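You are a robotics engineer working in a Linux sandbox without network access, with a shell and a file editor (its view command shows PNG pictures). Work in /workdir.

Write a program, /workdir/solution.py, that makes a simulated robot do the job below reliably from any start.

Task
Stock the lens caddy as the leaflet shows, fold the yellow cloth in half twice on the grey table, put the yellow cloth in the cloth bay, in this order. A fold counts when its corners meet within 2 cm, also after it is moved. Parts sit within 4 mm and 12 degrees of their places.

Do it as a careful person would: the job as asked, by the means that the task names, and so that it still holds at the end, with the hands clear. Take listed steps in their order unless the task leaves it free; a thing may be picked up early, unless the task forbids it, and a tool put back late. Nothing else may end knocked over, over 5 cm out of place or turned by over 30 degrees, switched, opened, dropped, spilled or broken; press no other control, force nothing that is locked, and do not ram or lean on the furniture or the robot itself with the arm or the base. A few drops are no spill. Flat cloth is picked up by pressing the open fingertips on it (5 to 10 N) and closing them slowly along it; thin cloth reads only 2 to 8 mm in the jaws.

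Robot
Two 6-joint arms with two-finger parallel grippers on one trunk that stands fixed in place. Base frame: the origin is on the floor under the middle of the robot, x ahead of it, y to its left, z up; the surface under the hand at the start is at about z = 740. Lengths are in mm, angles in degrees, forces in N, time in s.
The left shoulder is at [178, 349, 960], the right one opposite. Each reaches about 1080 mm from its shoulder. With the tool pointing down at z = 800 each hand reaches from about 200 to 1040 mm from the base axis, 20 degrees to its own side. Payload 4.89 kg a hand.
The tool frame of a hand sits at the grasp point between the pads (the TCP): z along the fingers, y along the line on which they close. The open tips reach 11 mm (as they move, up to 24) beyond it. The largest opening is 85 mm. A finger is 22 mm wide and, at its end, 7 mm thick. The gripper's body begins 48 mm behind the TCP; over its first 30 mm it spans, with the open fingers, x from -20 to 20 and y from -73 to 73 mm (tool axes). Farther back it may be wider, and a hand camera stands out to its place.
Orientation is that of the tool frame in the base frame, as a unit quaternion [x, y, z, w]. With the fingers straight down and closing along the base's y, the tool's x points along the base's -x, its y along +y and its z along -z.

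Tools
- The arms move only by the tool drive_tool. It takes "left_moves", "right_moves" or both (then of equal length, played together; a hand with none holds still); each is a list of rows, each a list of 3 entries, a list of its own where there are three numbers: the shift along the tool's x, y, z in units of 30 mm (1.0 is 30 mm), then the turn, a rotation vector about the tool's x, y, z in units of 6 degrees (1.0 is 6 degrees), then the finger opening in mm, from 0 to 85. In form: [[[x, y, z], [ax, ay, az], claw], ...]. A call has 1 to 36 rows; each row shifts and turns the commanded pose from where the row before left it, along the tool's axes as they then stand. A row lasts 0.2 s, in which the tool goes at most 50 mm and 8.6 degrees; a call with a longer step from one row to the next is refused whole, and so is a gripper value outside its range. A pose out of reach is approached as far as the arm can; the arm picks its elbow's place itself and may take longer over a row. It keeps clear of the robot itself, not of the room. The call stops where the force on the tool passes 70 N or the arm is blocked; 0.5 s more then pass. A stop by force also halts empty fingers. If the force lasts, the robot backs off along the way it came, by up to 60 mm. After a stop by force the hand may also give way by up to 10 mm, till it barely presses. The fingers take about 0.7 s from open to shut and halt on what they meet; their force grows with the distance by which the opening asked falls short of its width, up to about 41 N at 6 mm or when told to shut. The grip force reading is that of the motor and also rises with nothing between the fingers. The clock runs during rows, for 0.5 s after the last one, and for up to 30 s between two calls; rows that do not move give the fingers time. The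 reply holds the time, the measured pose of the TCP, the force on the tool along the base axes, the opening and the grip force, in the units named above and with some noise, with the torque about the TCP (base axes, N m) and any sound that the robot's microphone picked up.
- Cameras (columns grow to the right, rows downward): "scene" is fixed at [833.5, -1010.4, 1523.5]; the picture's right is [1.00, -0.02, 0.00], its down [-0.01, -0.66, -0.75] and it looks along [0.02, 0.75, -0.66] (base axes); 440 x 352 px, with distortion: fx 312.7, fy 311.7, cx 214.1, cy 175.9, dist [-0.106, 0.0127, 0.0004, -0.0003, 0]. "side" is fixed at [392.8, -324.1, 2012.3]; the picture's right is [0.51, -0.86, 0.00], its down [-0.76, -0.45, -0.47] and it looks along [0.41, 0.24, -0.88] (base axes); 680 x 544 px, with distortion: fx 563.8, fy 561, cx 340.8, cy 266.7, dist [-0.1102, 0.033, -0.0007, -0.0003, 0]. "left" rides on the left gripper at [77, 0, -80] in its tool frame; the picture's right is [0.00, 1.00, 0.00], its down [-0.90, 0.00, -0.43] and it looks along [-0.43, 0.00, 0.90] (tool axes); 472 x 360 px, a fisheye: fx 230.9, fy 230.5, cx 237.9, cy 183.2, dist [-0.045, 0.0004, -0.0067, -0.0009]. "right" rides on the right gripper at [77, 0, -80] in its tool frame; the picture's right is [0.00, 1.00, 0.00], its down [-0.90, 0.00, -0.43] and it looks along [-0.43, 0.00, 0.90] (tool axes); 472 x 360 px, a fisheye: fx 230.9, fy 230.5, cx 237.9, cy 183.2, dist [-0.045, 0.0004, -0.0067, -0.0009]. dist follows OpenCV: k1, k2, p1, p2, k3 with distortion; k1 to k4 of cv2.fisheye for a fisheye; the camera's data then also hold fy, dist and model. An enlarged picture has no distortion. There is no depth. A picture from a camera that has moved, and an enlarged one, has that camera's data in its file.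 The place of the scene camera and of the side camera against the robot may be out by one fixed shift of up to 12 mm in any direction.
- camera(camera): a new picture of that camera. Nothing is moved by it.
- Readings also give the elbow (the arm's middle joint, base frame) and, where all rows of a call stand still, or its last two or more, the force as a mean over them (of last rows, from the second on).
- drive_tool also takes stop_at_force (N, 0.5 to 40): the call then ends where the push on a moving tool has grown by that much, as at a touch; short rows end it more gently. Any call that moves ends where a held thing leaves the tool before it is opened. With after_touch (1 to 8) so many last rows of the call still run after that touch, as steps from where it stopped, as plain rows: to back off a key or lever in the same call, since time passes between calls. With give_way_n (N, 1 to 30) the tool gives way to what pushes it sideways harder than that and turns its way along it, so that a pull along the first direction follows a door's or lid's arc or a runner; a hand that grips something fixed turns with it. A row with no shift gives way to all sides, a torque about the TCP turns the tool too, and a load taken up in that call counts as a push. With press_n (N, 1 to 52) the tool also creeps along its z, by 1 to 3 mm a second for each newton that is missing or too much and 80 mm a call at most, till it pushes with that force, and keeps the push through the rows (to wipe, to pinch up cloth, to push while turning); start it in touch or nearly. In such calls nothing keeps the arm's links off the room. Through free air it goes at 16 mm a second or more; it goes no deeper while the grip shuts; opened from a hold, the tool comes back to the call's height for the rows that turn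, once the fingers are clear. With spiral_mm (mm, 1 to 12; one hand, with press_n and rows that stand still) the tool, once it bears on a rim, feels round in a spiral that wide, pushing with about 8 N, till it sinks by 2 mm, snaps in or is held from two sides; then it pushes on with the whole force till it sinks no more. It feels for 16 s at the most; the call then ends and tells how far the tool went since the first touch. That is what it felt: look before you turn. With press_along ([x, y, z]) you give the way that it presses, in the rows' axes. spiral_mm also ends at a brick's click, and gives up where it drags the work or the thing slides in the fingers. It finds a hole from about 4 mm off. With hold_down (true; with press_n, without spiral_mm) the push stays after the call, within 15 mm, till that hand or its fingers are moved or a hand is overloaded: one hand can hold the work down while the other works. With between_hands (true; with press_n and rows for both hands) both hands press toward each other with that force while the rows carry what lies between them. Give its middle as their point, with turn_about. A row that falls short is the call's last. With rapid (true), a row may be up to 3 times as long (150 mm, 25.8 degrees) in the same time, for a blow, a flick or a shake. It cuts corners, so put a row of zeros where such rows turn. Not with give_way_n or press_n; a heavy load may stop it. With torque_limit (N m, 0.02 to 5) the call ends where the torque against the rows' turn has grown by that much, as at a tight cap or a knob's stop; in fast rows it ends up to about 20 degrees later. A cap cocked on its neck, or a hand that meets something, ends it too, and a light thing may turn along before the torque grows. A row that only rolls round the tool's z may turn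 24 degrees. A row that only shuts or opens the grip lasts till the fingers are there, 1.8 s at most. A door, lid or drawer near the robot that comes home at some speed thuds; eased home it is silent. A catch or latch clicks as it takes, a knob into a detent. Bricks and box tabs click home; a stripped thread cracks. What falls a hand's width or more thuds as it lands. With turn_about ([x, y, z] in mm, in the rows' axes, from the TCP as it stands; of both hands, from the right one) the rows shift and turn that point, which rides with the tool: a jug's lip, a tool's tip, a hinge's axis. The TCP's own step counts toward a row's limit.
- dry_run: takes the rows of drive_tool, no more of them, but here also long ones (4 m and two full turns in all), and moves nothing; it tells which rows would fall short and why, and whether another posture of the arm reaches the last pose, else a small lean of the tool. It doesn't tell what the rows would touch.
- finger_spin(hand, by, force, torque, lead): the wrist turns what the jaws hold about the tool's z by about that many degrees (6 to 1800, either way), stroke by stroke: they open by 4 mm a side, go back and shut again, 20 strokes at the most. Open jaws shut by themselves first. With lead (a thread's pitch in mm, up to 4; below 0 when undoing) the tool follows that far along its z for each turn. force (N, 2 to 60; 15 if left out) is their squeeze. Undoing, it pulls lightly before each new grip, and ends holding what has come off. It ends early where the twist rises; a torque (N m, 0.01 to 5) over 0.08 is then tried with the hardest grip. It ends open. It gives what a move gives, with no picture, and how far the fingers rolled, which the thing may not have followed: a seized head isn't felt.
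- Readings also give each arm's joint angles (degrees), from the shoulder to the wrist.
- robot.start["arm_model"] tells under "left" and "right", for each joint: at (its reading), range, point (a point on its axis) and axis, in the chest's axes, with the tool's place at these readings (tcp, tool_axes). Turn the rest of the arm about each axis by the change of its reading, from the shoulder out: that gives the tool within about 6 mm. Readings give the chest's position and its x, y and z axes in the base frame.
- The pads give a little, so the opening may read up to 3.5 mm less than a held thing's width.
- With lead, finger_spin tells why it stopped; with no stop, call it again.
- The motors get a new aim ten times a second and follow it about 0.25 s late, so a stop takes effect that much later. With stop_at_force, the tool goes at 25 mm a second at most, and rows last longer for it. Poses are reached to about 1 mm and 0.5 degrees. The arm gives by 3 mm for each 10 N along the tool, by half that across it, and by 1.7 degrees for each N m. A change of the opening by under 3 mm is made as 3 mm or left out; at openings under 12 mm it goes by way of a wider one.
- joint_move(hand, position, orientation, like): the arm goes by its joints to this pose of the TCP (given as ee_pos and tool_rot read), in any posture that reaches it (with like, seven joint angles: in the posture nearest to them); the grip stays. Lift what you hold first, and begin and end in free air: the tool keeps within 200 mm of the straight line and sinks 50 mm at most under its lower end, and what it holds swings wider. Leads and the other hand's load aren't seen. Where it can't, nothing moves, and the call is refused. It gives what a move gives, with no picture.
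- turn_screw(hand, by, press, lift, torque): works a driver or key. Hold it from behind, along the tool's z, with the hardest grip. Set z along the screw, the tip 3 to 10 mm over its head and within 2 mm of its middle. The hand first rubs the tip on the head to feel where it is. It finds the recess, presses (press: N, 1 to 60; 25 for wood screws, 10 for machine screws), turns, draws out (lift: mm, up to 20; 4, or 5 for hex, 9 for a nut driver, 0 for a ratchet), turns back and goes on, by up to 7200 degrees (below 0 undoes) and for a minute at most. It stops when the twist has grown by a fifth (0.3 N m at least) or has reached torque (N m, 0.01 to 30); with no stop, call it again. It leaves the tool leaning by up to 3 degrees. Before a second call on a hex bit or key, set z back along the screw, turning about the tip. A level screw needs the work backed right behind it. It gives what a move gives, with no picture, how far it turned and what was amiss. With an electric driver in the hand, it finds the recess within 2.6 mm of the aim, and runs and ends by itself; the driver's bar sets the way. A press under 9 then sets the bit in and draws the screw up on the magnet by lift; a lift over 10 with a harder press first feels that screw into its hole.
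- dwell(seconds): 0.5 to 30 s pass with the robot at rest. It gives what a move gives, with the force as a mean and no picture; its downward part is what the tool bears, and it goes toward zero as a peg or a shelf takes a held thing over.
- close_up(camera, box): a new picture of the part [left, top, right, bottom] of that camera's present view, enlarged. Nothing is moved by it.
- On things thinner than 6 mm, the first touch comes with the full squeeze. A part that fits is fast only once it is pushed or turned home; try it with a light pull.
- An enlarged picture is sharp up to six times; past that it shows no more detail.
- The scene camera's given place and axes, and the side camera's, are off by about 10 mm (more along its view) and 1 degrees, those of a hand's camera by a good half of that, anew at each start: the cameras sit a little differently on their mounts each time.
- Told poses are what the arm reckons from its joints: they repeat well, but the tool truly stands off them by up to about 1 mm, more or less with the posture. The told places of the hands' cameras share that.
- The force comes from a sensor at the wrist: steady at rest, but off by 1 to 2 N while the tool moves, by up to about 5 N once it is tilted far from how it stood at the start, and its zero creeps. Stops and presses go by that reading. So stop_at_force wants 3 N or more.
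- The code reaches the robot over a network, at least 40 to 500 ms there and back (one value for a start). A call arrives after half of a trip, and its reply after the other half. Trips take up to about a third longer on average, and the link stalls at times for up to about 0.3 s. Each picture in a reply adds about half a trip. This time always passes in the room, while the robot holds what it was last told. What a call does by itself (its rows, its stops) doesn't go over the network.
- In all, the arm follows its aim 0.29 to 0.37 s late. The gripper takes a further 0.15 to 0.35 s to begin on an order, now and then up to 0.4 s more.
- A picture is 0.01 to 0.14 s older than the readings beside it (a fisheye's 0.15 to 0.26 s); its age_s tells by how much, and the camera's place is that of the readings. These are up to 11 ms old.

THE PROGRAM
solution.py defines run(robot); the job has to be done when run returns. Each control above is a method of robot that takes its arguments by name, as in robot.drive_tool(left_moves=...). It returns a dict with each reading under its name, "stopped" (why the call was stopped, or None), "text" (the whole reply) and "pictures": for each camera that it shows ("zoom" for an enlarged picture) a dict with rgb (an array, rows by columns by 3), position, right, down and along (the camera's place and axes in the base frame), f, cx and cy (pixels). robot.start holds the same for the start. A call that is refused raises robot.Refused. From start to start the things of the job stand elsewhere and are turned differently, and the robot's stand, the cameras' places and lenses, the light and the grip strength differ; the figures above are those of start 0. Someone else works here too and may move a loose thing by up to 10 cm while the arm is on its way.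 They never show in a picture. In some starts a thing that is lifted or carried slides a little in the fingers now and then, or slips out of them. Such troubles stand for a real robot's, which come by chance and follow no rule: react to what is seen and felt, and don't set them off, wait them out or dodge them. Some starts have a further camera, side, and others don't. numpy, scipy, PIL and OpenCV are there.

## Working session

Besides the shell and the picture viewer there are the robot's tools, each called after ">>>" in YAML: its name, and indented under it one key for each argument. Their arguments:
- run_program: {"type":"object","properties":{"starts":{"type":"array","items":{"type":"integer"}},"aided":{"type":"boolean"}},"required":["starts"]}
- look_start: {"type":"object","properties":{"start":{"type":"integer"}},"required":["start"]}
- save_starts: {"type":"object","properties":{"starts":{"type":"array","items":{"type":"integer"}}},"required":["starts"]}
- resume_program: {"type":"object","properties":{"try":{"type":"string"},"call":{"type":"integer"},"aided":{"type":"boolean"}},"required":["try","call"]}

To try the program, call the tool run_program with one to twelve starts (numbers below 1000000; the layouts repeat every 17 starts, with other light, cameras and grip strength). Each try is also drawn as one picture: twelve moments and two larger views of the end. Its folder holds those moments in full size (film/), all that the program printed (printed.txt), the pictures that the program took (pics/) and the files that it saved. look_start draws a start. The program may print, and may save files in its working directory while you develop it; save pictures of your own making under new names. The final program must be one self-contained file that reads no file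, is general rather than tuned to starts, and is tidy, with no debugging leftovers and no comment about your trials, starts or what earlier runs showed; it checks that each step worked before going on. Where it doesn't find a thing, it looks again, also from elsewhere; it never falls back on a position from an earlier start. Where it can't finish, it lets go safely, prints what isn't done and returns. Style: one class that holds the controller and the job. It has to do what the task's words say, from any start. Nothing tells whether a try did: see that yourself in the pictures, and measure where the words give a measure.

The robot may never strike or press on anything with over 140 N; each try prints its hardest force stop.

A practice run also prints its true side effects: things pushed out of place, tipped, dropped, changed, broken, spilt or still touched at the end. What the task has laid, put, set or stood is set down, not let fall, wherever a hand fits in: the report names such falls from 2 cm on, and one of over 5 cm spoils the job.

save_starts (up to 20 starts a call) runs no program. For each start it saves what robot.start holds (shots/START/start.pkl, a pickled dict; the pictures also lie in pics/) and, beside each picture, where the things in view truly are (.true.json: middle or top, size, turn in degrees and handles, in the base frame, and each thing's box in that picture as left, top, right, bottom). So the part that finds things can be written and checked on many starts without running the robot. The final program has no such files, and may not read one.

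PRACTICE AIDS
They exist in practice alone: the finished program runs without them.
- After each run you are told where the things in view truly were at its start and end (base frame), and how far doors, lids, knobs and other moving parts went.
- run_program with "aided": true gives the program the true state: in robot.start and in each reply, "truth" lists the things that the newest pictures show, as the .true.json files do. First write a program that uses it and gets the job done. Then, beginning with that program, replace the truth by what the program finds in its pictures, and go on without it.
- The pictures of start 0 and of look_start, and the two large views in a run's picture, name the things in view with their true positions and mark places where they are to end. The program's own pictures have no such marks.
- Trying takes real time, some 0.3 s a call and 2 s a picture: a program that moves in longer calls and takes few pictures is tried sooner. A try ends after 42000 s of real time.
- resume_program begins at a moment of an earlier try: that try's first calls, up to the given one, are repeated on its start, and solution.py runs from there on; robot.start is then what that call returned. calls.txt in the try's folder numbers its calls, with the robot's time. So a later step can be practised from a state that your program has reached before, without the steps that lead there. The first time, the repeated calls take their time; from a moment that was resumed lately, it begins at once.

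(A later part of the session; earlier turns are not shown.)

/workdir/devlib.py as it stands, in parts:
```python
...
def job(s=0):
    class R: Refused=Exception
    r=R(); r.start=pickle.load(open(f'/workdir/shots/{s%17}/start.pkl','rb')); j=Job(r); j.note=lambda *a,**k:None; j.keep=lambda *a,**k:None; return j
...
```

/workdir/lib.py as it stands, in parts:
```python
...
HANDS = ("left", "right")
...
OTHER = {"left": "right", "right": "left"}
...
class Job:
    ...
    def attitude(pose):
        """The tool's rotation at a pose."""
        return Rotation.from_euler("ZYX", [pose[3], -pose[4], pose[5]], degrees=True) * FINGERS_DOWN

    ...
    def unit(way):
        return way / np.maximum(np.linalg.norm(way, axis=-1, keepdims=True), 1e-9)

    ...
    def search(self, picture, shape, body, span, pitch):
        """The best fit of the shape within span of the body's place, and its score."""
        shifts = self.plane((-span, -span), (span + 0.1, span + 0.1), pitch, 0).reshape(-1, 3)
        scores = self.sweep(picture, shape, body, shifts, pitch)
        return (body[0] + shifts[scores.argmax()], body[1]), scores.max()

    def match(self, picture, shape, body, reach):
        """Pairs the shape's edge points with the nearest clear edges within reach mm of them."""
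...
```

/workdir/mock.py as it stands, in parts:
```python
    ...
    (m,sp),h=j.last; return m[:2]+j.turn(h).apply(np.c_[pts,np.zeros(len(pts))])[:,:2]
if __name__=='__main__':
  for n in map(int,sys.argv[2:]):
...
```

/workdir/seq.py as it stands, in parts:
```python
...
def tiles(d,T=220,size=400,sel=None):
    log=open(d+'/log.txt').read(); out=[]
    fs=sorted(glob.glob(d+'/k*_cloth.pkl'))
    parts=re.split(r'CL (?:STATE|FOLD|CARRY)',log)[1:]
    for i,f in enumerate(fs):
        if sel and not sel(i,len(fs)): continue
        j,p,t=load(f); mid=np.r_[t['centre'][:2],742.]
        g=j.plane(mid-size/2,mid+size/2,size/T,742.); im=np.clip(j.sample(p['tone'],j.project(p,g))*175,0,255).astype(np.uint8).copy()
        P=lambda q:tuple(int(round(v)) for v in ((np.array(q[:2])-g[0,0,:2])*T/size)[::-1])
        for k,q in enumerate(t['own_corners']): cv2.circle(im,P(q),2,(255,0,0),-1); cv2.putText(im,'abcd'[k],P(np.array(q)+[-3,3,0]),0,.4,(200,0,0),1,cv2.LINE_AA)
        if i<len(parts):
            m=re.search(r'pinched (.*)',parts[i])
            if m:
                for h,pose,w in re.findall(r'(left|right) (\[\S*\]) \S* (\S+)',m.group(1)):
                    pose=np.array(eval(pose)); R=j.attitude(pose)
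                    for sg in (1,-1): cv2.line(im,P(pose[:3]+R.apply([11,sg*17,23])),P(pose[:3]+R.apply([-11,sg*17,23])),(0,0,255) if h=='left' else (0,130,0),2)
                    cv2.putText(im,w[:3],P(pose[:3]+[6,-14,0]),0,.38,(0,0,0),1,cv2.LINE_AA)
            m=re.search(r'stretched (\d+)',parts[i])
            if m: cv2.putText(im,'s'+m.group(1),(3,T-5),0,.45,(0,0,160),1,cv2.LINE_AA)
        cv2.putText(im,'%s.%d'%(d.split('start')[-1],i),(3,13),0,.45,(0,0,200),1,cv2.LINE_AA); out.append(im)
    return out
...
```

```bash
cd /workdir
python3 - <<'E'
import re,glob,numpy as np
for S in [8,25,7,24,11,4,5,9,3,6,12,13]:
    out=[]
    for l in open(f'/workdir/runs/041_start{S}/log.txt'):
        t=l[13:].split(None,1)[1].strip() if len(l)>14 and l[13:].split(None,1)[1:] else ''
        if t.startswith('FLAW'): out.append('F%.0f'%float(t.split()[2]))
        elif t.startswith('HOLD'): out.append('H'+re.sub(r"[\[\]', ]",'',t[4:]).replace('True','T').replace('False','f'))
        elif t.startswith('CL LAID') or t.startswith('CL IRONED') or t.startswith('CL drawn'):
            m=re.search(r'sides \[(.*?)\] diag \[(.*?)\]',t); out.append(t.split('[')[0][3:].replace('LAID ','')+'('+m.group(1).replace('.0','')+'|'+m.group(2).replace('.0','')+')')
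        elif t.startswith('PAIRS'): out.append('\n     '+t[6:])
        elif re.match('NO |SHORT|LOWER|OTHER|CRASH|UNF|FOLD',t): out.append(t.split()[0]+'!')
        elif t.startswith('stop') and 'changed by' not in t: out.append('STOP:'+t[20:60])
    print(S,' '.join(out),'\n     real',l.split()[0])
E
```

```text
8 F215 HadfTE E (199,199,253,131|323,144) F137 HbcTfNF1 N (247,247,178,246|331,316) F1 (249,248,178,247|335,315) F33 HadTTE E (196,253,254,248|337,333) F10 drawn (253,254,256,254|344,374) IRONED (248,247,246,252|342,360) F12 drawn (254,253,255,256|374,344) IRONED (248,249,252,254|364,346) F10 
     fold1 ab 10 cd 11 | ad 251 bc 251 | ac 261 bd 241 
     fold2 True ab 2 cd 1 | ad 15 bc 14 | ac 15 bd 14 
     stowed True ab 13 cd 17 | ad 5 bc 20 | ac 20 bd 11 
     real 2360
25 F215 HacfTE E (200,181,248,141|320,111) F174 HbcTfNF1 N (251,248,203,252|344,329) F1 (251,249,203,252|344,330) F8 drawn (253,255,255,256|349,371) IRONED (248,251,249,251|346,361) F8 drawn (254,255,256,256|374,347) IRONED (252,252,250,253|364,348) F7 
     fold1 ab 12 cd 11 | ad 256 bc 253 | ac 261 bd 248 
     fold2 True ab 17 cd 17 | ad 25 bc 11 | ac 22 bd 25 
     stowed True ab 21 cd 15 | ad 35 bc 23 | ac 40 bd 26 
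     real 2123
7 F216 HadTTF3NE F3 (196,116,201,245|263,90) N (200,129,190,244|267,90) E (195,122,158,242|273,137) F175 HdcTTE E (221,241,215,218|333,298) F35 HadTTE E (173,248,241,213|328,285) F27 HbaTTE E (252,207,226,247|330,326) F12 drawn (251,250,251,243|347,355) IRONED (249,247,244,240|344,349) F10 drawn (252,255,249,247|372,336) IRONED (249,251,248,247|366,337) 
     real 2256
24 F216 HadTTF3NE F3 (205,125,188,239|280,103) N (206,109,174,235|273,137) E (205,149,130,242|279,178) F113 HacffF3 NO! F3 (217,157,214,226|261,64) F195 HdcTTE E (222,241,216,204|330,293) F19 drawn (255,247,249,251|342,365) IRONED (250,238,246,246|340,353) F13 drawn (253,245,252,252|374,333) IRONED (249,238,247,247|361,333) F14 
     fold1 ab 243 cd 255 | ad 8 bc 26 | ac 263 bd 235 
     fold2 True ab 17 cd 6 | ad 5 bc 16 | ac 6 bd 17 
     stowed True ab 36 cd 5 | ad 7 bc 39 | ac 11 bd 35 
     real 2723
11 F243 HacfTE E (209,199,251,154|304,97) F189 HbcTfNF1 N (247,246,194,238|332,320) F1 (250,247,193,242|334,323) F9 drawn (253,254,252,250|348,365) IRONED (251,251,247,247|347,358) F9 drawn (254,254,253,251|373,342) IRONED (252,252,248,248|365,342) F10 
     fold1 ab 252 cd 252 | ad 11 bc 13 | ac 263 bd 241 
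     fold2 True ab 16 cd 3 | ad 4 bc 15 | ac 6 bd 13 
     stowed True ab 13 cd 8 | ad 4 bc 9 | ac 6 bd 12 
     real 2367
4 F234 F219 F219 F217 F204 F204 F230 F220 HdaTfNF1 N (219,179,159,119|306,48) F1 (231,191,149,116|310,49) OTHER! UNFINISHED! 
     real 2300
5 F217 HadTTF3NE F3 (139,166,253,179|284,221) N (138,165,253,181|285,221) E (134,167,254,179|287,209) F150 HbcTfF3 F3 (203,228,196,211|329,260) F38 HabTfF3 F3 (237,195,211,174|268,309) F53 HdaTfF3 F3 (193,186,194,246|328,243) F46 HcdTfF3 F3 (203,208,219,193|304,277) F27 HcaffF3 NO! F3 (167,173,212,205|326,13) 
     real 2417
9 F227 HacfTE E (197,199,216,121|317,131) F144 HbcTfNF3 N (247,238,221,243|334,337) NO! F3 (249,242,220,243|333,341) F10 drawn (257,257,258,256|353,374) IRONED (251,253,255,251|352,362) F5 
     fold1 ab 11 cd 12 | ad 256 bc 256 | ac 257 bd 255 OTHER! 
     fold2 True ab 27 cd 13 | ad 18 bc 10 | ac 30 bd 8 
     stowed True ab 31 cd 19 | ad 21 bc 8 | ac 40 bd 11 
     real 2022
3 F161 F190 HbdfTE E (209,196,181,245|42,272) F207 HcdTfNF1 N (246,226,229,191|330,300) F1 (234,239,239,194|337,303) F21 drawn (254,236,239,245|326,362) IRONED (246,238,240,240|328,353) F22 drawn (248,248,252,249|367,337) IRONED (252,244,247,244|361,337) F15 
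     fold1 ab 15 cd 8 | ad 256 bc 250 | ac 264 bd 242 
     fold2 True ab 14 cd 12 | ad 4 bc 5 | ac 15 bd 10 
     stowed True ab 21 cd 6 | ad 4 bc 21 | ac 6 bd 17 
     real 2320
6 F219 HacfTE E (168,141,222,103|219,123) F207 F195 HbcffF1 F1 (178,221,120,160|214,255) F61 HabTfNF1 N (196,204,211,224|302,288) F1 (184,205,203,202|294,267) F46 HabTfF1 F1 (248,191,248,252|330,332) F10 drawn (253,249,250,250|371,337) IRONED (248,245,246,247|359,338) 
     real 2234
12 F243 HacfTE E (200,170,253,140|313,114) F174 HbcTfNF3 N (249,242,198,243|330,328) F3 (251,231,202,241|327,323) F16 drawn (249,253,251,245|339,366) IRONED (247,251,246,242|337,359) F15 drawn (252,252,253,248|372,339) IRONED (248,249,248,245|361,339) F11 
     fold1 ab 253 cd 252 | ad 8 bc 11 | ac 259 bd 246 
     fold2 True ab 8 cd 19 | ad 4 bc 15 | ac 19 bd 5 
     stowed True ab 10 cd 2 | ad 5 bc 10 | ac 7 bd 10 
     real 2314
13 F222 HacfTE E (154,206,222,81|201,144) F197 HacfTE E (193,235,248,118|250,132) F190 HabTfNF3 N (151,200,244,221|332,228) F3 (209,201,241,250|332,302) F38 HdcTTE E (235,249,251,198|323,334) F11 drawn (254,249,256,248|342,369) IRONED (251,245,253,245|340,363) F12 drawn (254,248,255,249|368,343) IRONED (251,246,253,246|361,344) 
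     real 2177
```

```bash
cd /workdir && python3 seq.py 041 9 8 25 7 24 11 4 && cp /tmp/a.png /tmp/b.png && python3 seq.py 041 9 5 9 3 6 12 13
```

```text
(no output)
```

View /tmp/b.png

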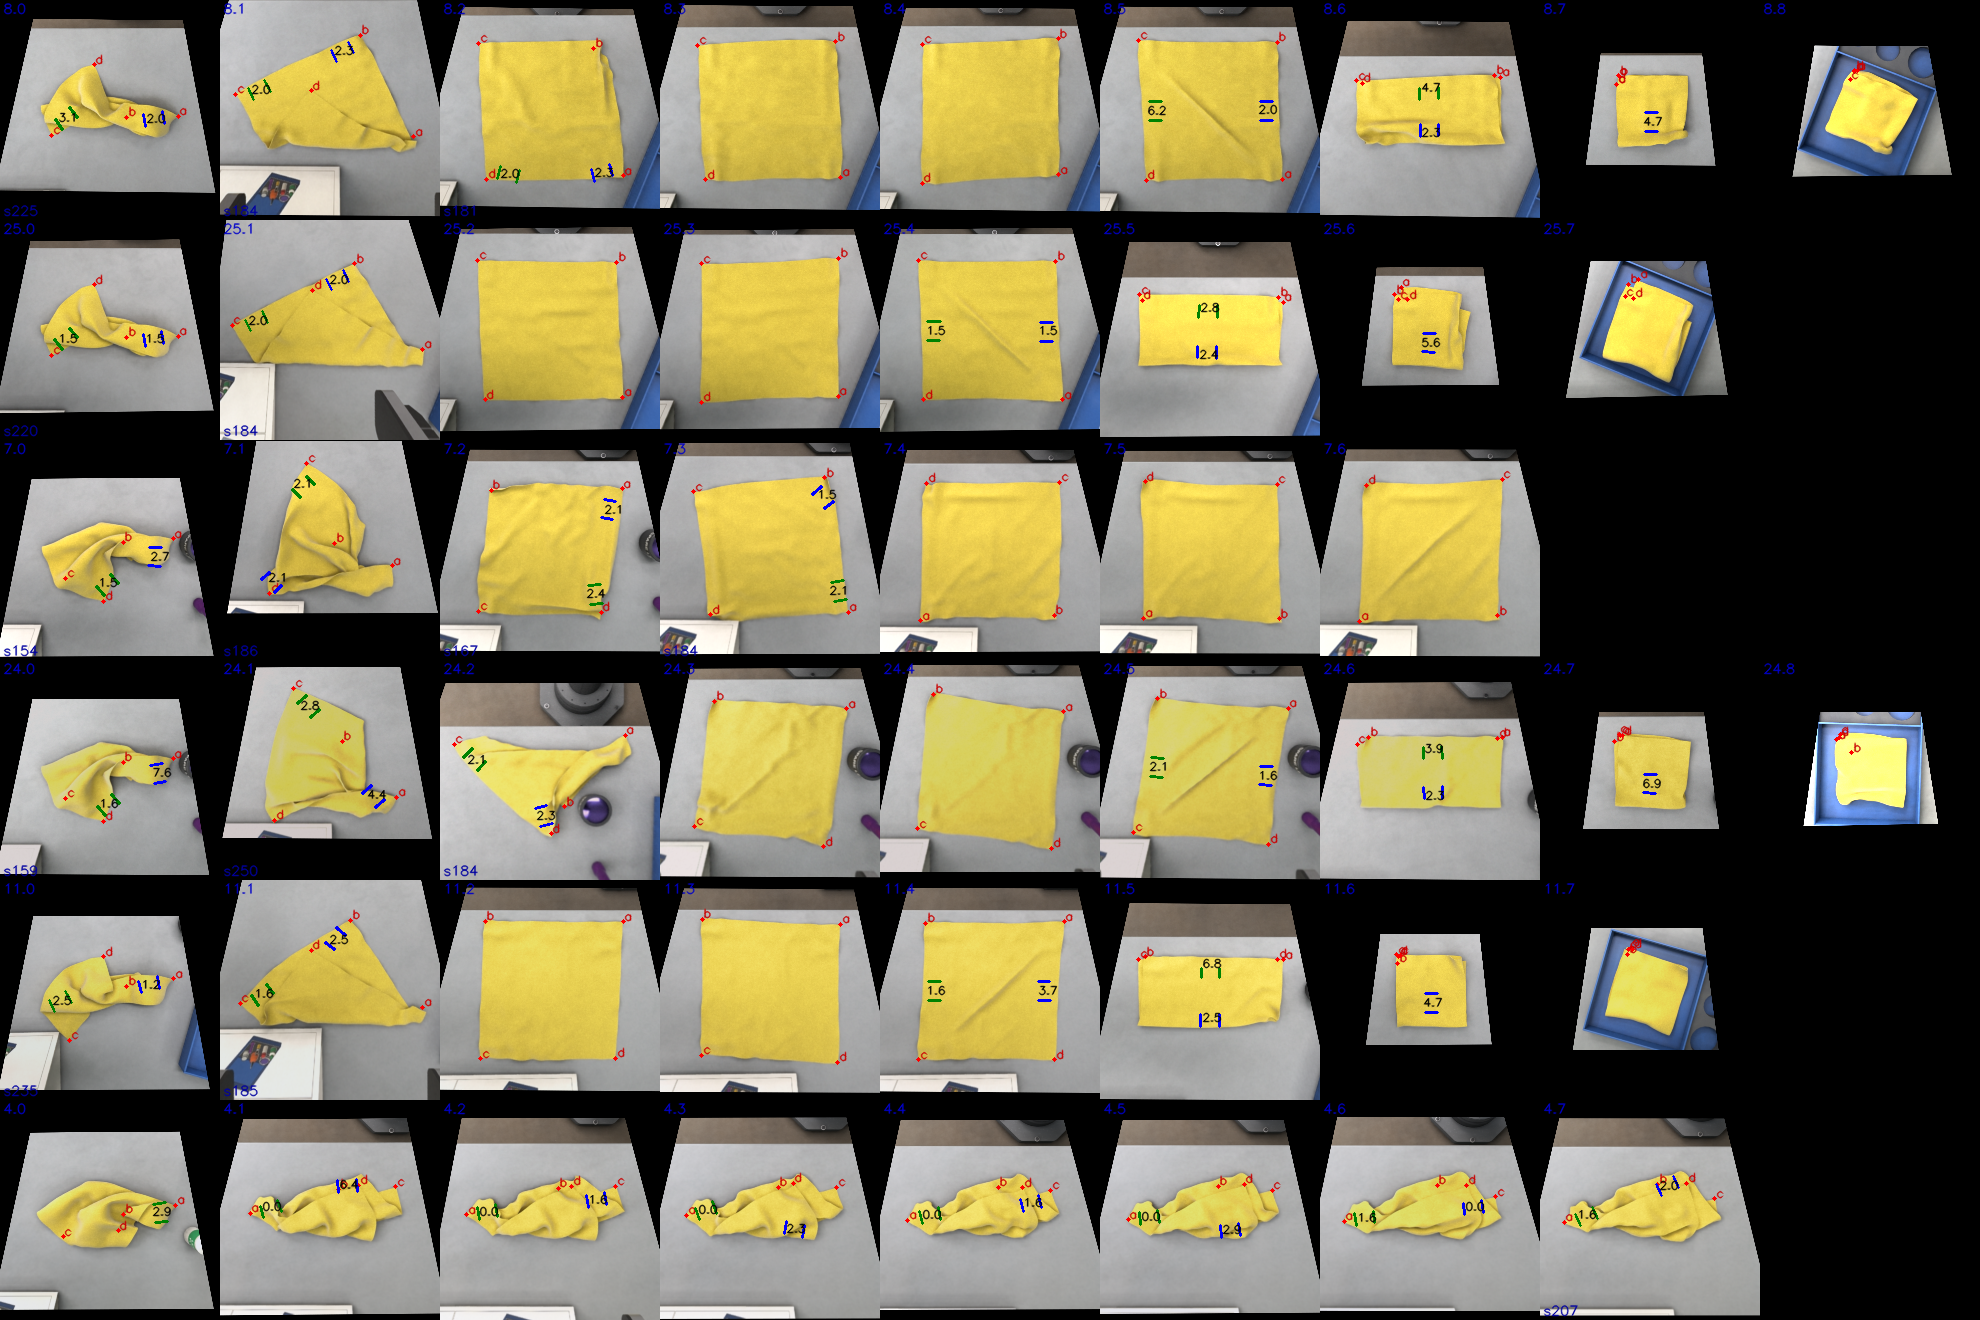

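View /tmp/a.png

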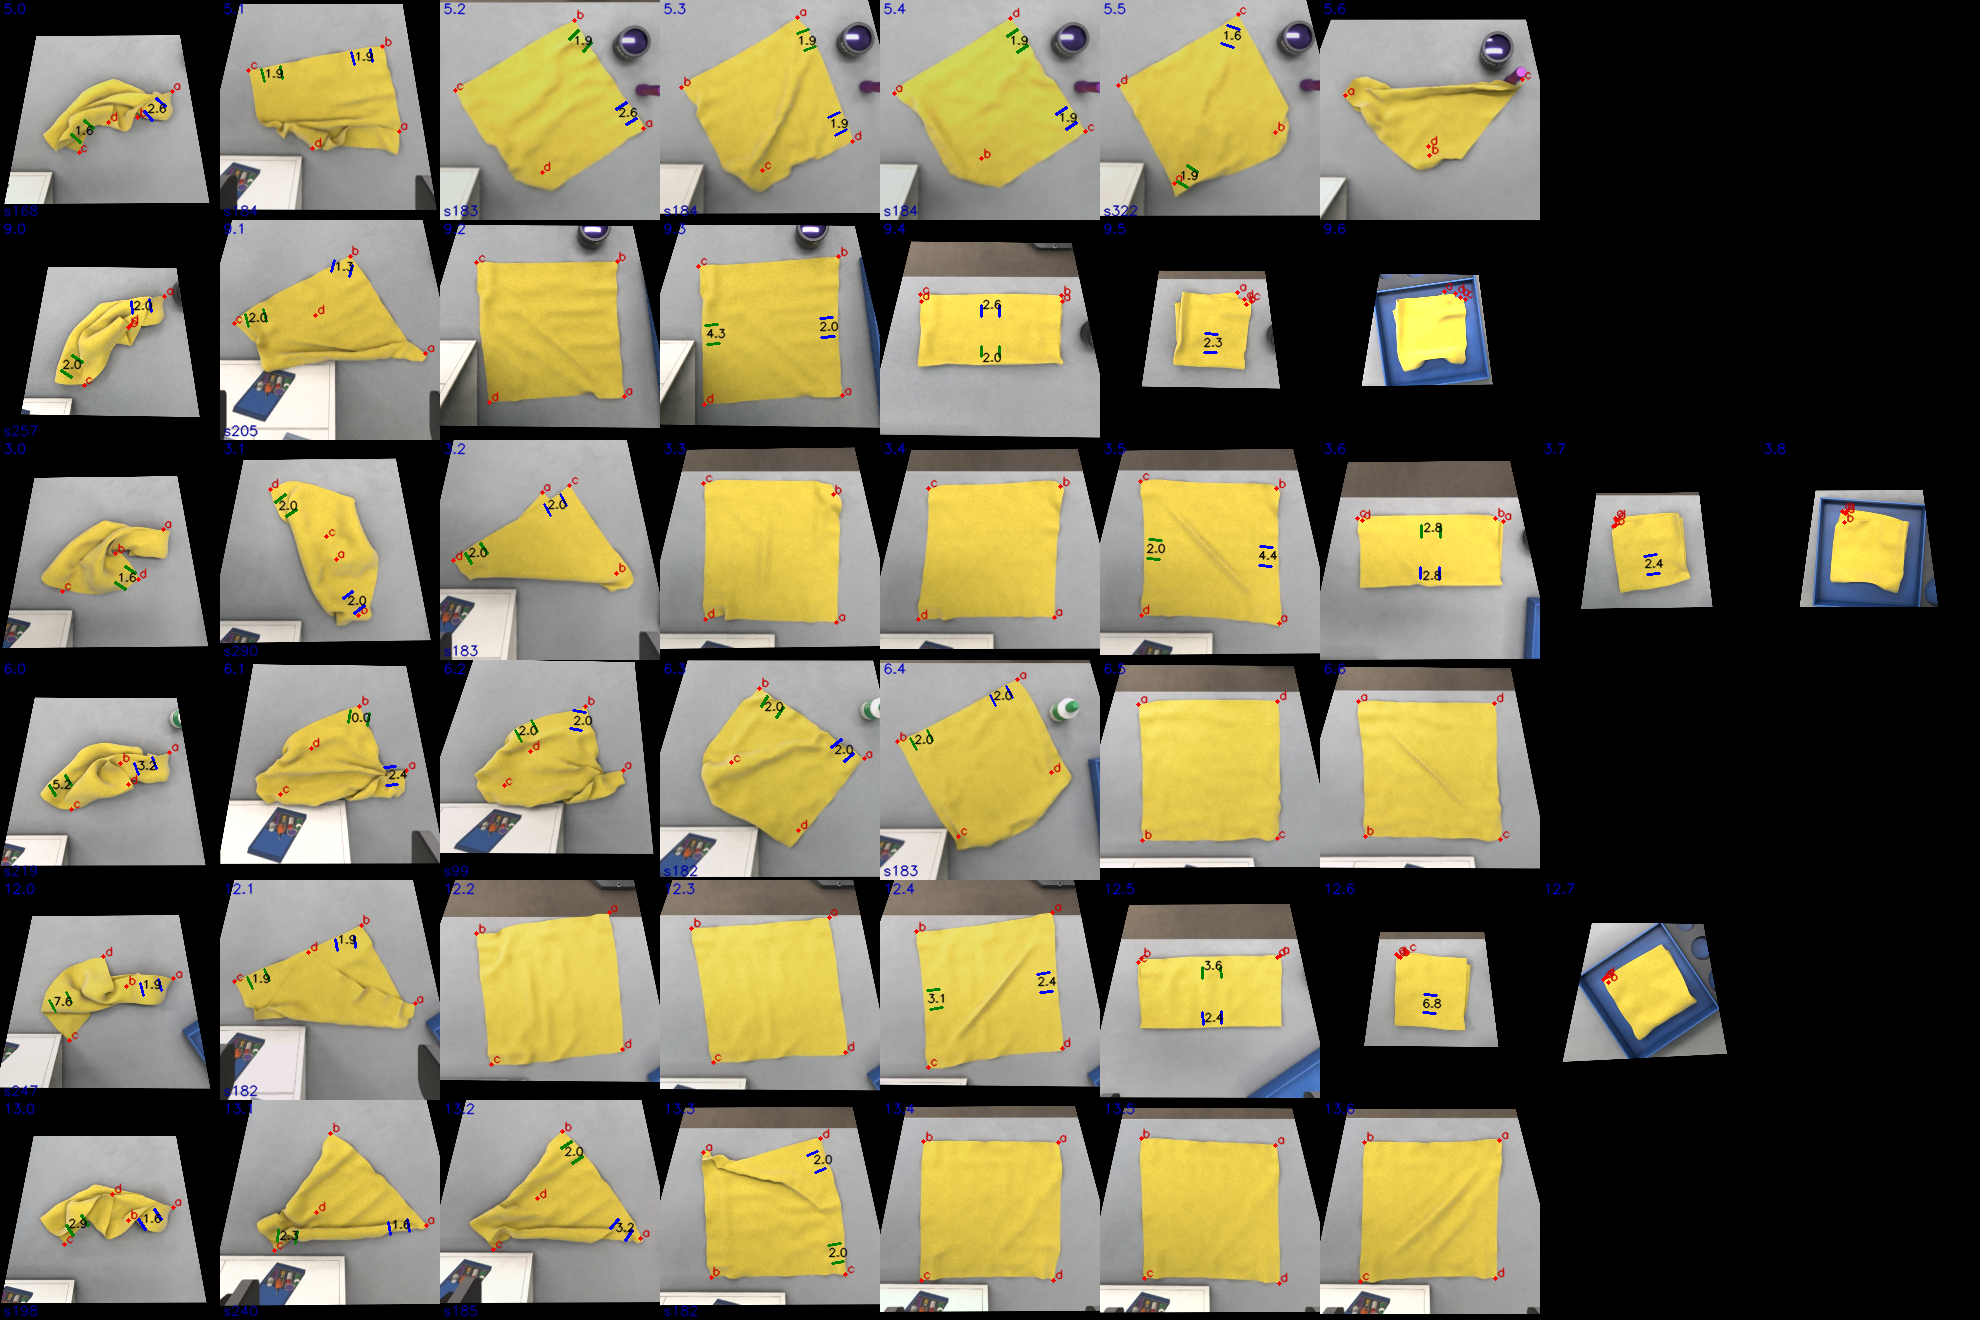

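```bash
cd /workdir && cat > dec.py <<'E'
# dec.py RUN starts : corner offsets stage by stage from the last flat state on
import re,sys,numpy as np
np.set_printoptions(linewidth=200)
for S in sys.argv[2:]:
    L=[l[13:].split(None,1)[1].strip() for l in open(f'/workdir/runs/{sys.argv[1]}_start{S}/log.txt') if len(l[13:].split())>1 and re.match(r'\s*\d+\s+[\d.]+ c',l)]
    st=[i for i,l in enumerate(L) if l.startswith('halve')]
    if not st: continue
    print('==',S); k=max(i for i in range(st[0]) if L[i].startswith('CL STATE')); fold=0
    for l in L[k:]:
        if l.startswith('pinched'): print('   grip',*re.findall(r'\] (\d+\.\d+)',l)); fold+=1
        if not l.startswith('CL'): continue
        tag=l[3:l.index('[')].strip(); q=np.array(eval(l[l.index('[['):l.index(']]')+2]),float); d=np.linalg.norm(q[:,None]-q,axis=-1)
        if d.max()<120: print('   %-10s max %2d'%(tag,d.max()),*['%s%s'%(n,(p-q.mean(0)).round().astype(int).tolist()) for n,p in zip('abcd',q)])
        elif np.sort(d.ravel())[7]<60:
            P=[(0,1),(3,2)] if d[0,1]<d[0,3] else [(0,3),(1,2)]
            print('   %-10s'%tag,*['%s%s %s'%('abcd'[a],'abcd'[b],(q[a]-q[b]).astype(int).tolist()) for a,b in P])
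        elif tag.startswith('STATE'): print('   %-10s'%tag,q.astype(int).tolist())
E
python3 dec.py 041 8 25 24 11 9 3 12 | grep -v -E 'STATE (f|bay)' | sed 's/, /,/g'
```

```text
== 8
   STATE s3   [[730,82,741],[481,72,741],[478,-180,741],[732,-166,741]]
   grip 2.00 6.20
   hang       ab [0,11,-2] dc [19,34,-8]
   placed     ab [4,10,0] dc [4,10,0]
   opened     ab [4,10,0] dc [5,10,0]
   grip 2.30 4.70
   taken      ab [3,14,0] dc [9,3,-1]
   hang       max 16 a[-2,1,-3] b[4,8,6] c[-2,-6,-1] d[0,-2,-3]
   placed     max 15 a[-8,2,0] b[-6,3,0] c[7,-3,0] d[7,-3,0]
   opened     max 15 a[-8,1,0] b[-7,3,0] c[7,-1,0] d[7,-2,0]
   grip 4.70
   taken      max 16 a[-9,3,0] b[0,3,2] c[6,-3,0] d[4,-2,0]
   hang       max 22 a[-2,4,-5] b[-3,4,13] c[4,-6,-6] d[1,-2,-3]
   opened     max 20 a[-4,6,-4] b[-3,1,8] c[12,-7,-2] d[-4,1,-2]
== 25
   STATE s2   [[755,89,745],[503,77,741],[502,-173,742],[755,-163,743]]
   grip 1.50 1.50
   hang       ab [12,6,3] dc [3,4,0]
   placed     ab [9,8,0] dc [10,5,-3]
   opened     ab [9,8,0] dc [10,5,-3]
   grip 2.40 2.80
   taken      ab [11,12,0] dc [11,4,-3]
   hang       max 23 a[2,0,-12] b[-10,10,4] c[-2,-6,4] d[10,-4,4]
   placed     max 25 a[-14,2,0] b[-2,-10,0] c[8,-4,0] d[8,13,0]
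   opened     max 25 a[-15,1,0] b[-1,-11,0] c[8,-4,0] d[8,13,0]
   grip 5.60
   taken      max 25 a[-14,1,0] b[-1,-10,0] c[8,-4,0] d[8,13,0]
   hang       max 26 a[3,4,-16] b[-4,-7,0] c[-1,-6,8] d[1,9,8]
   opened     max 40 a[-19,13,0] b[-10,-5,0] c[13,-12,0] d[15,3,1]
== 24
   STATE s3   [[461,-115,743],[444,-352,753],[687,-396,745],[708,-150,744]]
   grip 1.60 2.10
   hang       ad [-19,10,2] bc [-15,22,-4]
   placed     ad [-1,9,2] bc [-12,20,13]
   opened     ad [-1,8,2] bc [-12,20,13]
   grip 2.30 3.90
   taken      ad [-1,4,3] bc [-9,23,14]
   hang       max 28 a[-1,14,5] b[-7,-14,9] c[0,-2,-13] d[7,2,0]
   placed     max 17 a[-2,3,4] b[8,-9,-2] c[-6,-1,-2] d[0,6,0]
   opened     max 17 a[-4,2,3] b[10,-8,-1] c[-4,0,-1] d[-2,6,0]
   grip 6.90
   taken      max 23 a[-5,4,2] b[14,-8,-1] c[-5,-1,-1] d[-5,6,0]
   hang       max 53 a[-13,-13,10] b[27,20,0] c[-6,-3,-12] d[-7,-4,2]
   opened     max 39 a[-3,-10,2] b[21,18,0] c[-12,-3,0] d[-7,-4,-1]
== 11
   STATE s2   [[524,-232,743],[527,-484,746],[775,-497,741],[775,-249,743]]
   grip 3.70 1.60
   placed     ad [2,12,1] bc [-4,11,6]
   opened     ad [1,11,1] bc [-4,11,6]
   grip 2.50 6.80
   taken      ad [-6,3,1] bc [-1,13,5]
   hang       max 36 a[-9,21,8] b[2,-10,2] c[6,-6,-12] d[2,-4,2]
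   placed     max 15 a[-4,-3,2] b[10,-1,0] c[-4,3,0] d[-2,1,0]
   opened     max 16 a[-5,-2,2] b[11,-2,0] c[-3,4,0] d[-2,0,0]
   grip 4.70
   taken      max 15 a[-4,-2,2] b[10,-2,-1] c[-4,3,-1] d[-2,1,-1]
   hang       max 24 a[-12,-2,3] b[12,0,-1] c[6,-2,-2] d[-4,4,0]
   opened     max 14 a[-5,3,2] b[8,-4,0] c[-1,-3,0] d[-1,5,0]
== 9
   STATE s2   [[847,-98,743],[594,-105,744],[611,-359,741],[862,-349,742]]
   grip 2.00 4.30
   hang       ab [6,9,10] dc [2,5,-2]
   placed     ab [12,1,-3] dc [12,1,0]
   opened     ab [11,1,-3] dc [12,1,0]
   grip 2.60 2.00
   taken      ab [11,5,-3] dc [14,-8,0]
   hang       max 68 a[15,18,-18] b[1,12,-6] c[-23,-16,28] d[6,-16,-4]
   placed     max 28 a[-11,-14,0] b[8,4,0] c[3,11,1] d[1,-1,0]
   opened     max 30 a[-12,-14,0] b[8,3,0] c[4,12,0] d[0,-1,0]
   grip 2.30
   taken      max 43 a[-16,-16,0] b[6,2,0] c[14,16,0] d[-4,-2,0]
   hang       max 33 a[-1,-10,-14] b[3,6,0] c[1,9,13] d[-3,-4,0]
   opened     max 40 a[-7,-22,0] b[4,8,0] c[7,16,0] d[-3,-1,0]
== 3
   STATE s3   [[831,-93,752],[587,-98,741],[573,-345,743],[817,-344,741]]
   grip 4.40 2.00
   hang       ab [14,15,-10] dc [2,8,-3]
   placed     ab [6,14,0] dc [4,8,0]
   opened     ab [6,14,0] dc [3,8,0]
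   grip 2.80 2.80
   taken      ab [4,17,0] dc [7,2,0]
   hang       max 24 a[5,1,-7] b[1,6,15] c[-7,-4,0] d[2,-4,-7]
   placed     max 14 a[-8,1,0] b[6,1,1] c[4,-4,0] d[-4,2,0]
   opened     max 15 a[-8,0,0] b[6,1,1] c[7,-4,0] d[-4,2,0]
   grip 2.40
   taken      max 16 a[-9,0,0] b[5,1,1] c[7,-4,0] d[-4,2,0]
   hang       max 21 a[-3,4,-4] b[0,1,13] c[4,-5,-7] d[-1,1,-2]
   opened     max 21 a[-6,2,-1] b[15,0,2] c[-6,-4,-1] d[-2,2,0]
== 12
   STATE s2   [[549,-210,741],[584,-457,744],[831,-435,743],[796,-193,748]]
   grip 2.40 3.10
   hang       ad [-24,6,-2] bc [-5,3,-2]
   placed     ad [-4,8,0] bc [-8,6,5]
   opened     ad [-4,7,0] bc [-8,6,5]
   grip 2.40 3.60
   taken      ad [-4,5,0] bc [-7,7,4]
   hang       max 39 a[-12,18,6] b[1,-15,1] c[12,-10,-9] d[-2,6,2]
   placed     max 22 a[-1,-9,0] b[4,1,-1] c[-7,13,2] d[3,-4,0]
   opened     max 19 a[-2,-7,0] b[4,0,-1] c[-6,12,2] d[3,-5,0]
   grip 6.80
   taken      max 18 a[-2,-6,0] b[5,0,0] c[-6,12,1] d[2,-4,0]
   hang       max 35 a[-19,-3,6] b[14,1,-5] c[8,2,-4] d[-2,1,2]
   opened     max 11 a[0,-5,1] b[6,5,0] c[-4,1,0] d[-3,0,0]
```

```bash
cd /workdir && python3 t24.py 8 240 041_start8:6 041_start8:7 041_start25:5 041_start25:6 041_start24:6 041_start24:7 041_start11:5 041_start11:6 041_start9:4 041_start9:5 041_start3:6 041_start3:7 041_start12:5 041_start12:6; grep -E 'OTHER|UNFIN' runs/041_start*/log.txt | cut -c1-250
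```

```text
runs/041_start4/log.txt: 2300  486.3 c205  OTHER IN THE WAY left [388.9,-400.3,846.2,89.4,-0.1,-0.1] [430.0,480.0,1080.0,0.0,0.0,0.0] [693.8,-412.6,845.3,89.7,32.2,0.1] False
runs/041_start4/log.txt: 2300  486.3 c205  UNFINISHED the arms are in each other's way
runs/041_start9/log.txt: 1397  299.8 c130  OTHER IN THE WAY left [431.3,479.5,1083.4,-0.1,-0.2,0.3] [466.6,-347.2,841.2,-0.3,24.0,0.0] [637.1,-347.9,839.8,-0.2,-31.9,0.1] True
```

View /tmp/a.png

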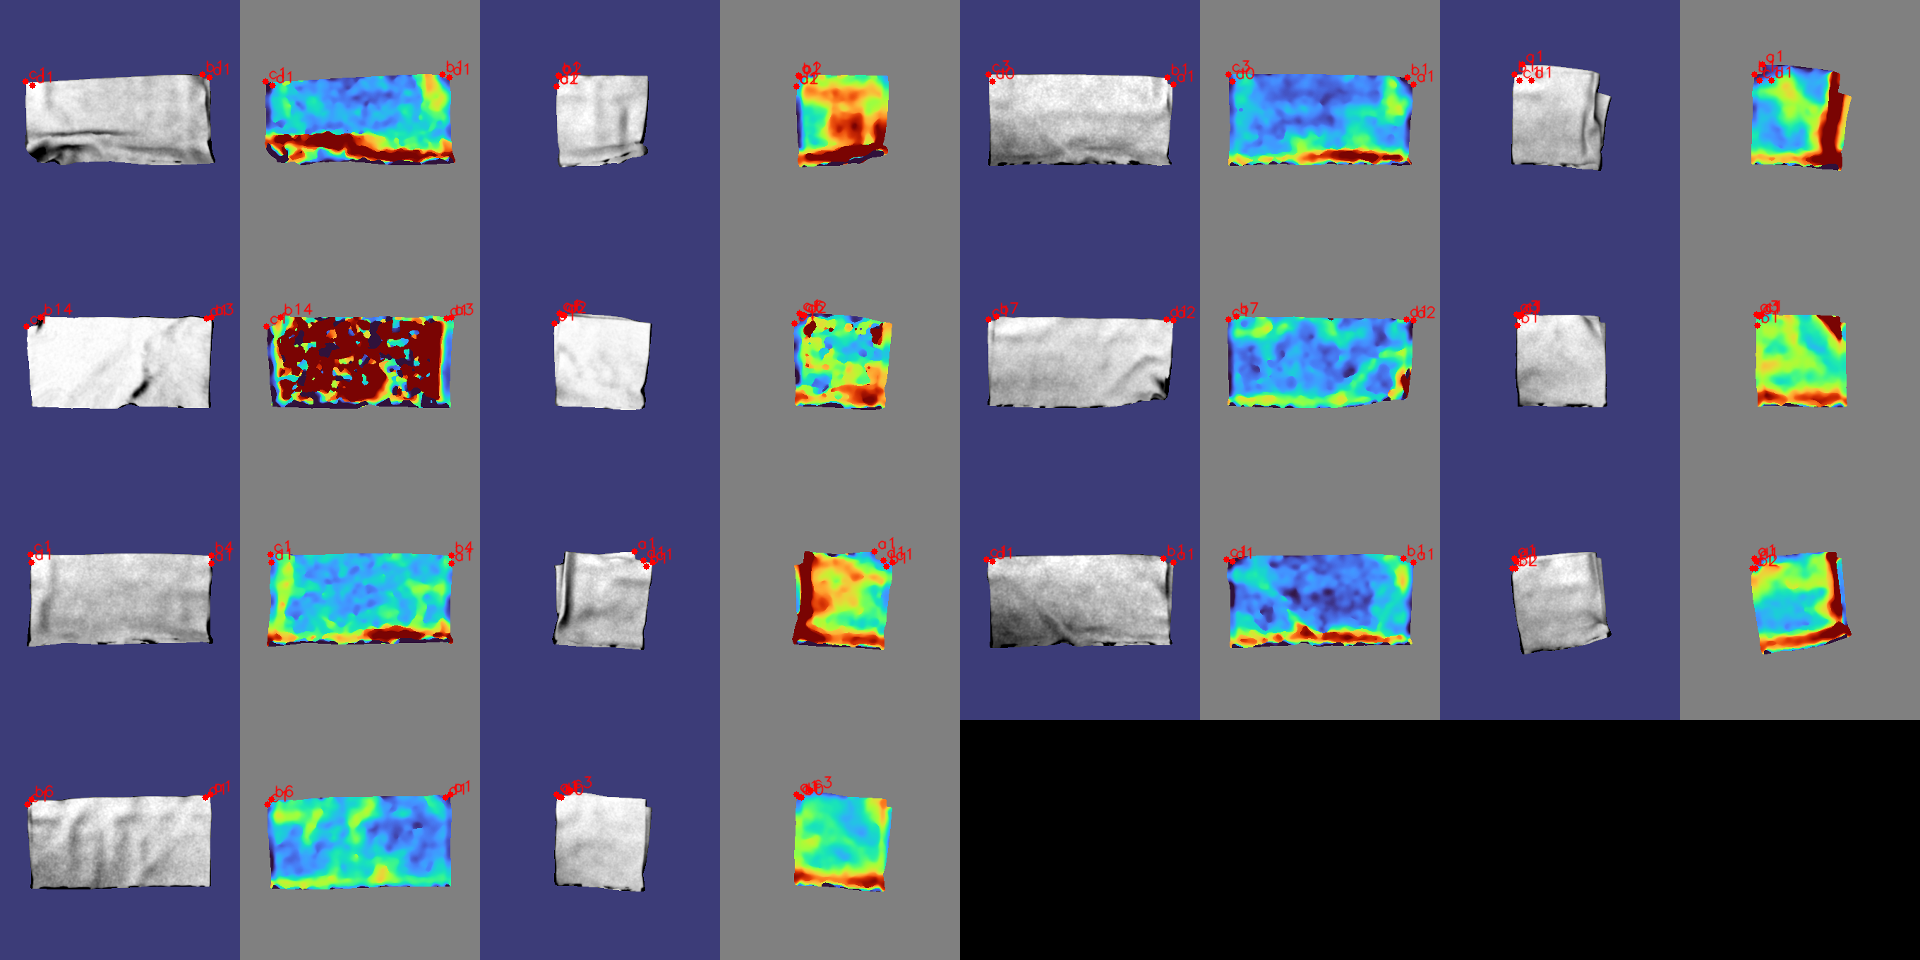

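```bash
cd /workdir && cat > dec2.py <<'E'
# dec2.py RUN starts : for each tent fold, the error implied by the state before / after the pinch, and the result
import re,sys,numpy as np
from devlib import *
j=job(0)
def lines(run,S): return [l[13:].split(None,1)[1].strip() for l in open(f'/workdir/runs/{run}_start{S}/log.txt') if len(l[13:].split())>1 and re.match(r'\s*\d+\s+[\d.]+ c',l)]
Q=lambda l:np.array(eval(l[l.index('[['):l.index(']]')+2]),float)
def folds(run,S):
    L=lines(run,S)
    for i in [i for i,l in enumerate(L) if l.startswith('halve')]:
        try:
            q0=Q([l for l in L[:i] if l.startswith('CL STATE')][-1]); rest=L[i:]
            p=next(l for l in rest if l.startswith('pinched')); G={h:(np.array(eval(a)),float(w)) for h,a,w in re.findall(r'(left|right) (\[\S*\]) \S* (\S+)',p)}
            q1=Q(next(l for l in rest if l.startswith('CL taken'))); q2=Q(next(l for l in rest if l.startswith('CL opened')))
        except StopIteration: continue
        T={h:(g[0][:3]+j.attitude(g[0]).apply([0,0,24.3]))[:2] for h,g in G.items()}
        y=j.unit(T['left']-T['right']); x=np.array([y[1],-y[0]]); m=(T['left']+T['right'])/2
        loc=lambda q:(q[:,:2]-m)@np.array([x,y]).T
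        yield loc(q0),loc(q1),q2,[G[h][1] for h in HANDS],[G[h][0][4].round() for h in HANDS],np.linalg.norm(T['left']-T['right'])
if __name__=='__main__':
  for n in (1,2):
    for S in sys.argv[2:]:
        for a,b,c,w,pitch,span in folds(sys.argv[1],S):
            if (span>150)!=(n==1): continue
            lo=a[:,0]>0; err=lambda q:np.array([-(q[lo,0].mean()+q[~lo,0].mean()),q[lo,1].mean()-q[~lo,1].mean()])
            print('fold',n,S.rjust(3),'before',err(a).round(),'taken',err(b).round(),'result',(c[lo].mean(0)-c[~lo].mean(0)).round(),'gather',(a[lo,0]-b[lo,0]).round(),(b[~lo,0]-a[~lo,0]).round(),w,pitch)
E
python3 dec2.py 041 8 25 24 11 9 3 12 | sed 's/np.float64//g;s/\. / /g;s/\.\]/]/g'
```

```text
fold 1   8 before [ 1 11] taken [3 8] result [ 4 10  0] gather [13 33] [13 28] [2.0, 6.2] [(-0.0), (-0.0)]
fold 1  25 before [ 3 13] taken [2 7] result [10  6 -2] gather [15 14] [18 13] [1.5, 1.5] [(-0.0), (0.0)]
fold 1  24 before [  2 -21] taken [  1 -24] result [  6 -14  -8] gather [17 10] [16 13] [1.6, 2.1] [(-0.0), (-0.0)]
fold 1  11 before [ -1 -15] taken [ -5 -16] result [  2 -11  -4] gather [14 14] [22 14] [3.7, 1.6] [(8.0), (0.0)]
fold 1   9 before [ 1 -7] taken [7 4] result [12  1 -2] gather [29 14] [18 14] [2.0, 4.3] [(0.0), (-8.0)]
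fold 1   3 before [ 3 18] taken [-0 18] result [ 4 11  0] gather [14 10] [17 14] [4.4, 2.0] [(-1.0), (-0.0)]
fold 1  12 before [  4 -17] taken [  3 -13] result [ 6 -6 -2] gather [14 12] [13 14] [2.4, 3.1] [(-0.0), (0.0)]
fold 2   8 before [-1  8] taken [-5  8] result [14 -4  0] gather [31 24] [29 33] [2.3, 4.7] [(16.0), (24.0)]
fold 2  25 before [8 4] taken [9 6] result [16 10  0] gather [27 26] [24 28] [2.4, 2.8] [(16.0), (16.0)]
fold 2  24 before [-4  1] taken [-1 -9] result [ 5 -8 -2] gather [30 27] [28 24] [2.3, 3.9] [(16.0), (16.0)]
fold 2  11 before [ 3 -1] taken [ 8 -2] result [ 8  2 -1] gather [33 31] [31 23] [2.5, 6.8] [(-8.0), (40.0)]
fold 2   9 before [-3 -2] taken [-16 -14] result [ -4 -11   0] gather [21 25] [41 32] [2.6, 2.0] [(24.0), (-32.0)]
fold 2   3 before [-5  6] taken [-6  3] result [ 2 -2 -0] gather [36 30] [32 35] [2.8, 2.8] [(16.0), (17.0)]
fold 2  12 before [-6  3] taken [-9 10] result [-2 12  0] gather [25 24] [28 26] [2.4, 3.6] [(-0.0), (32.0)]
```

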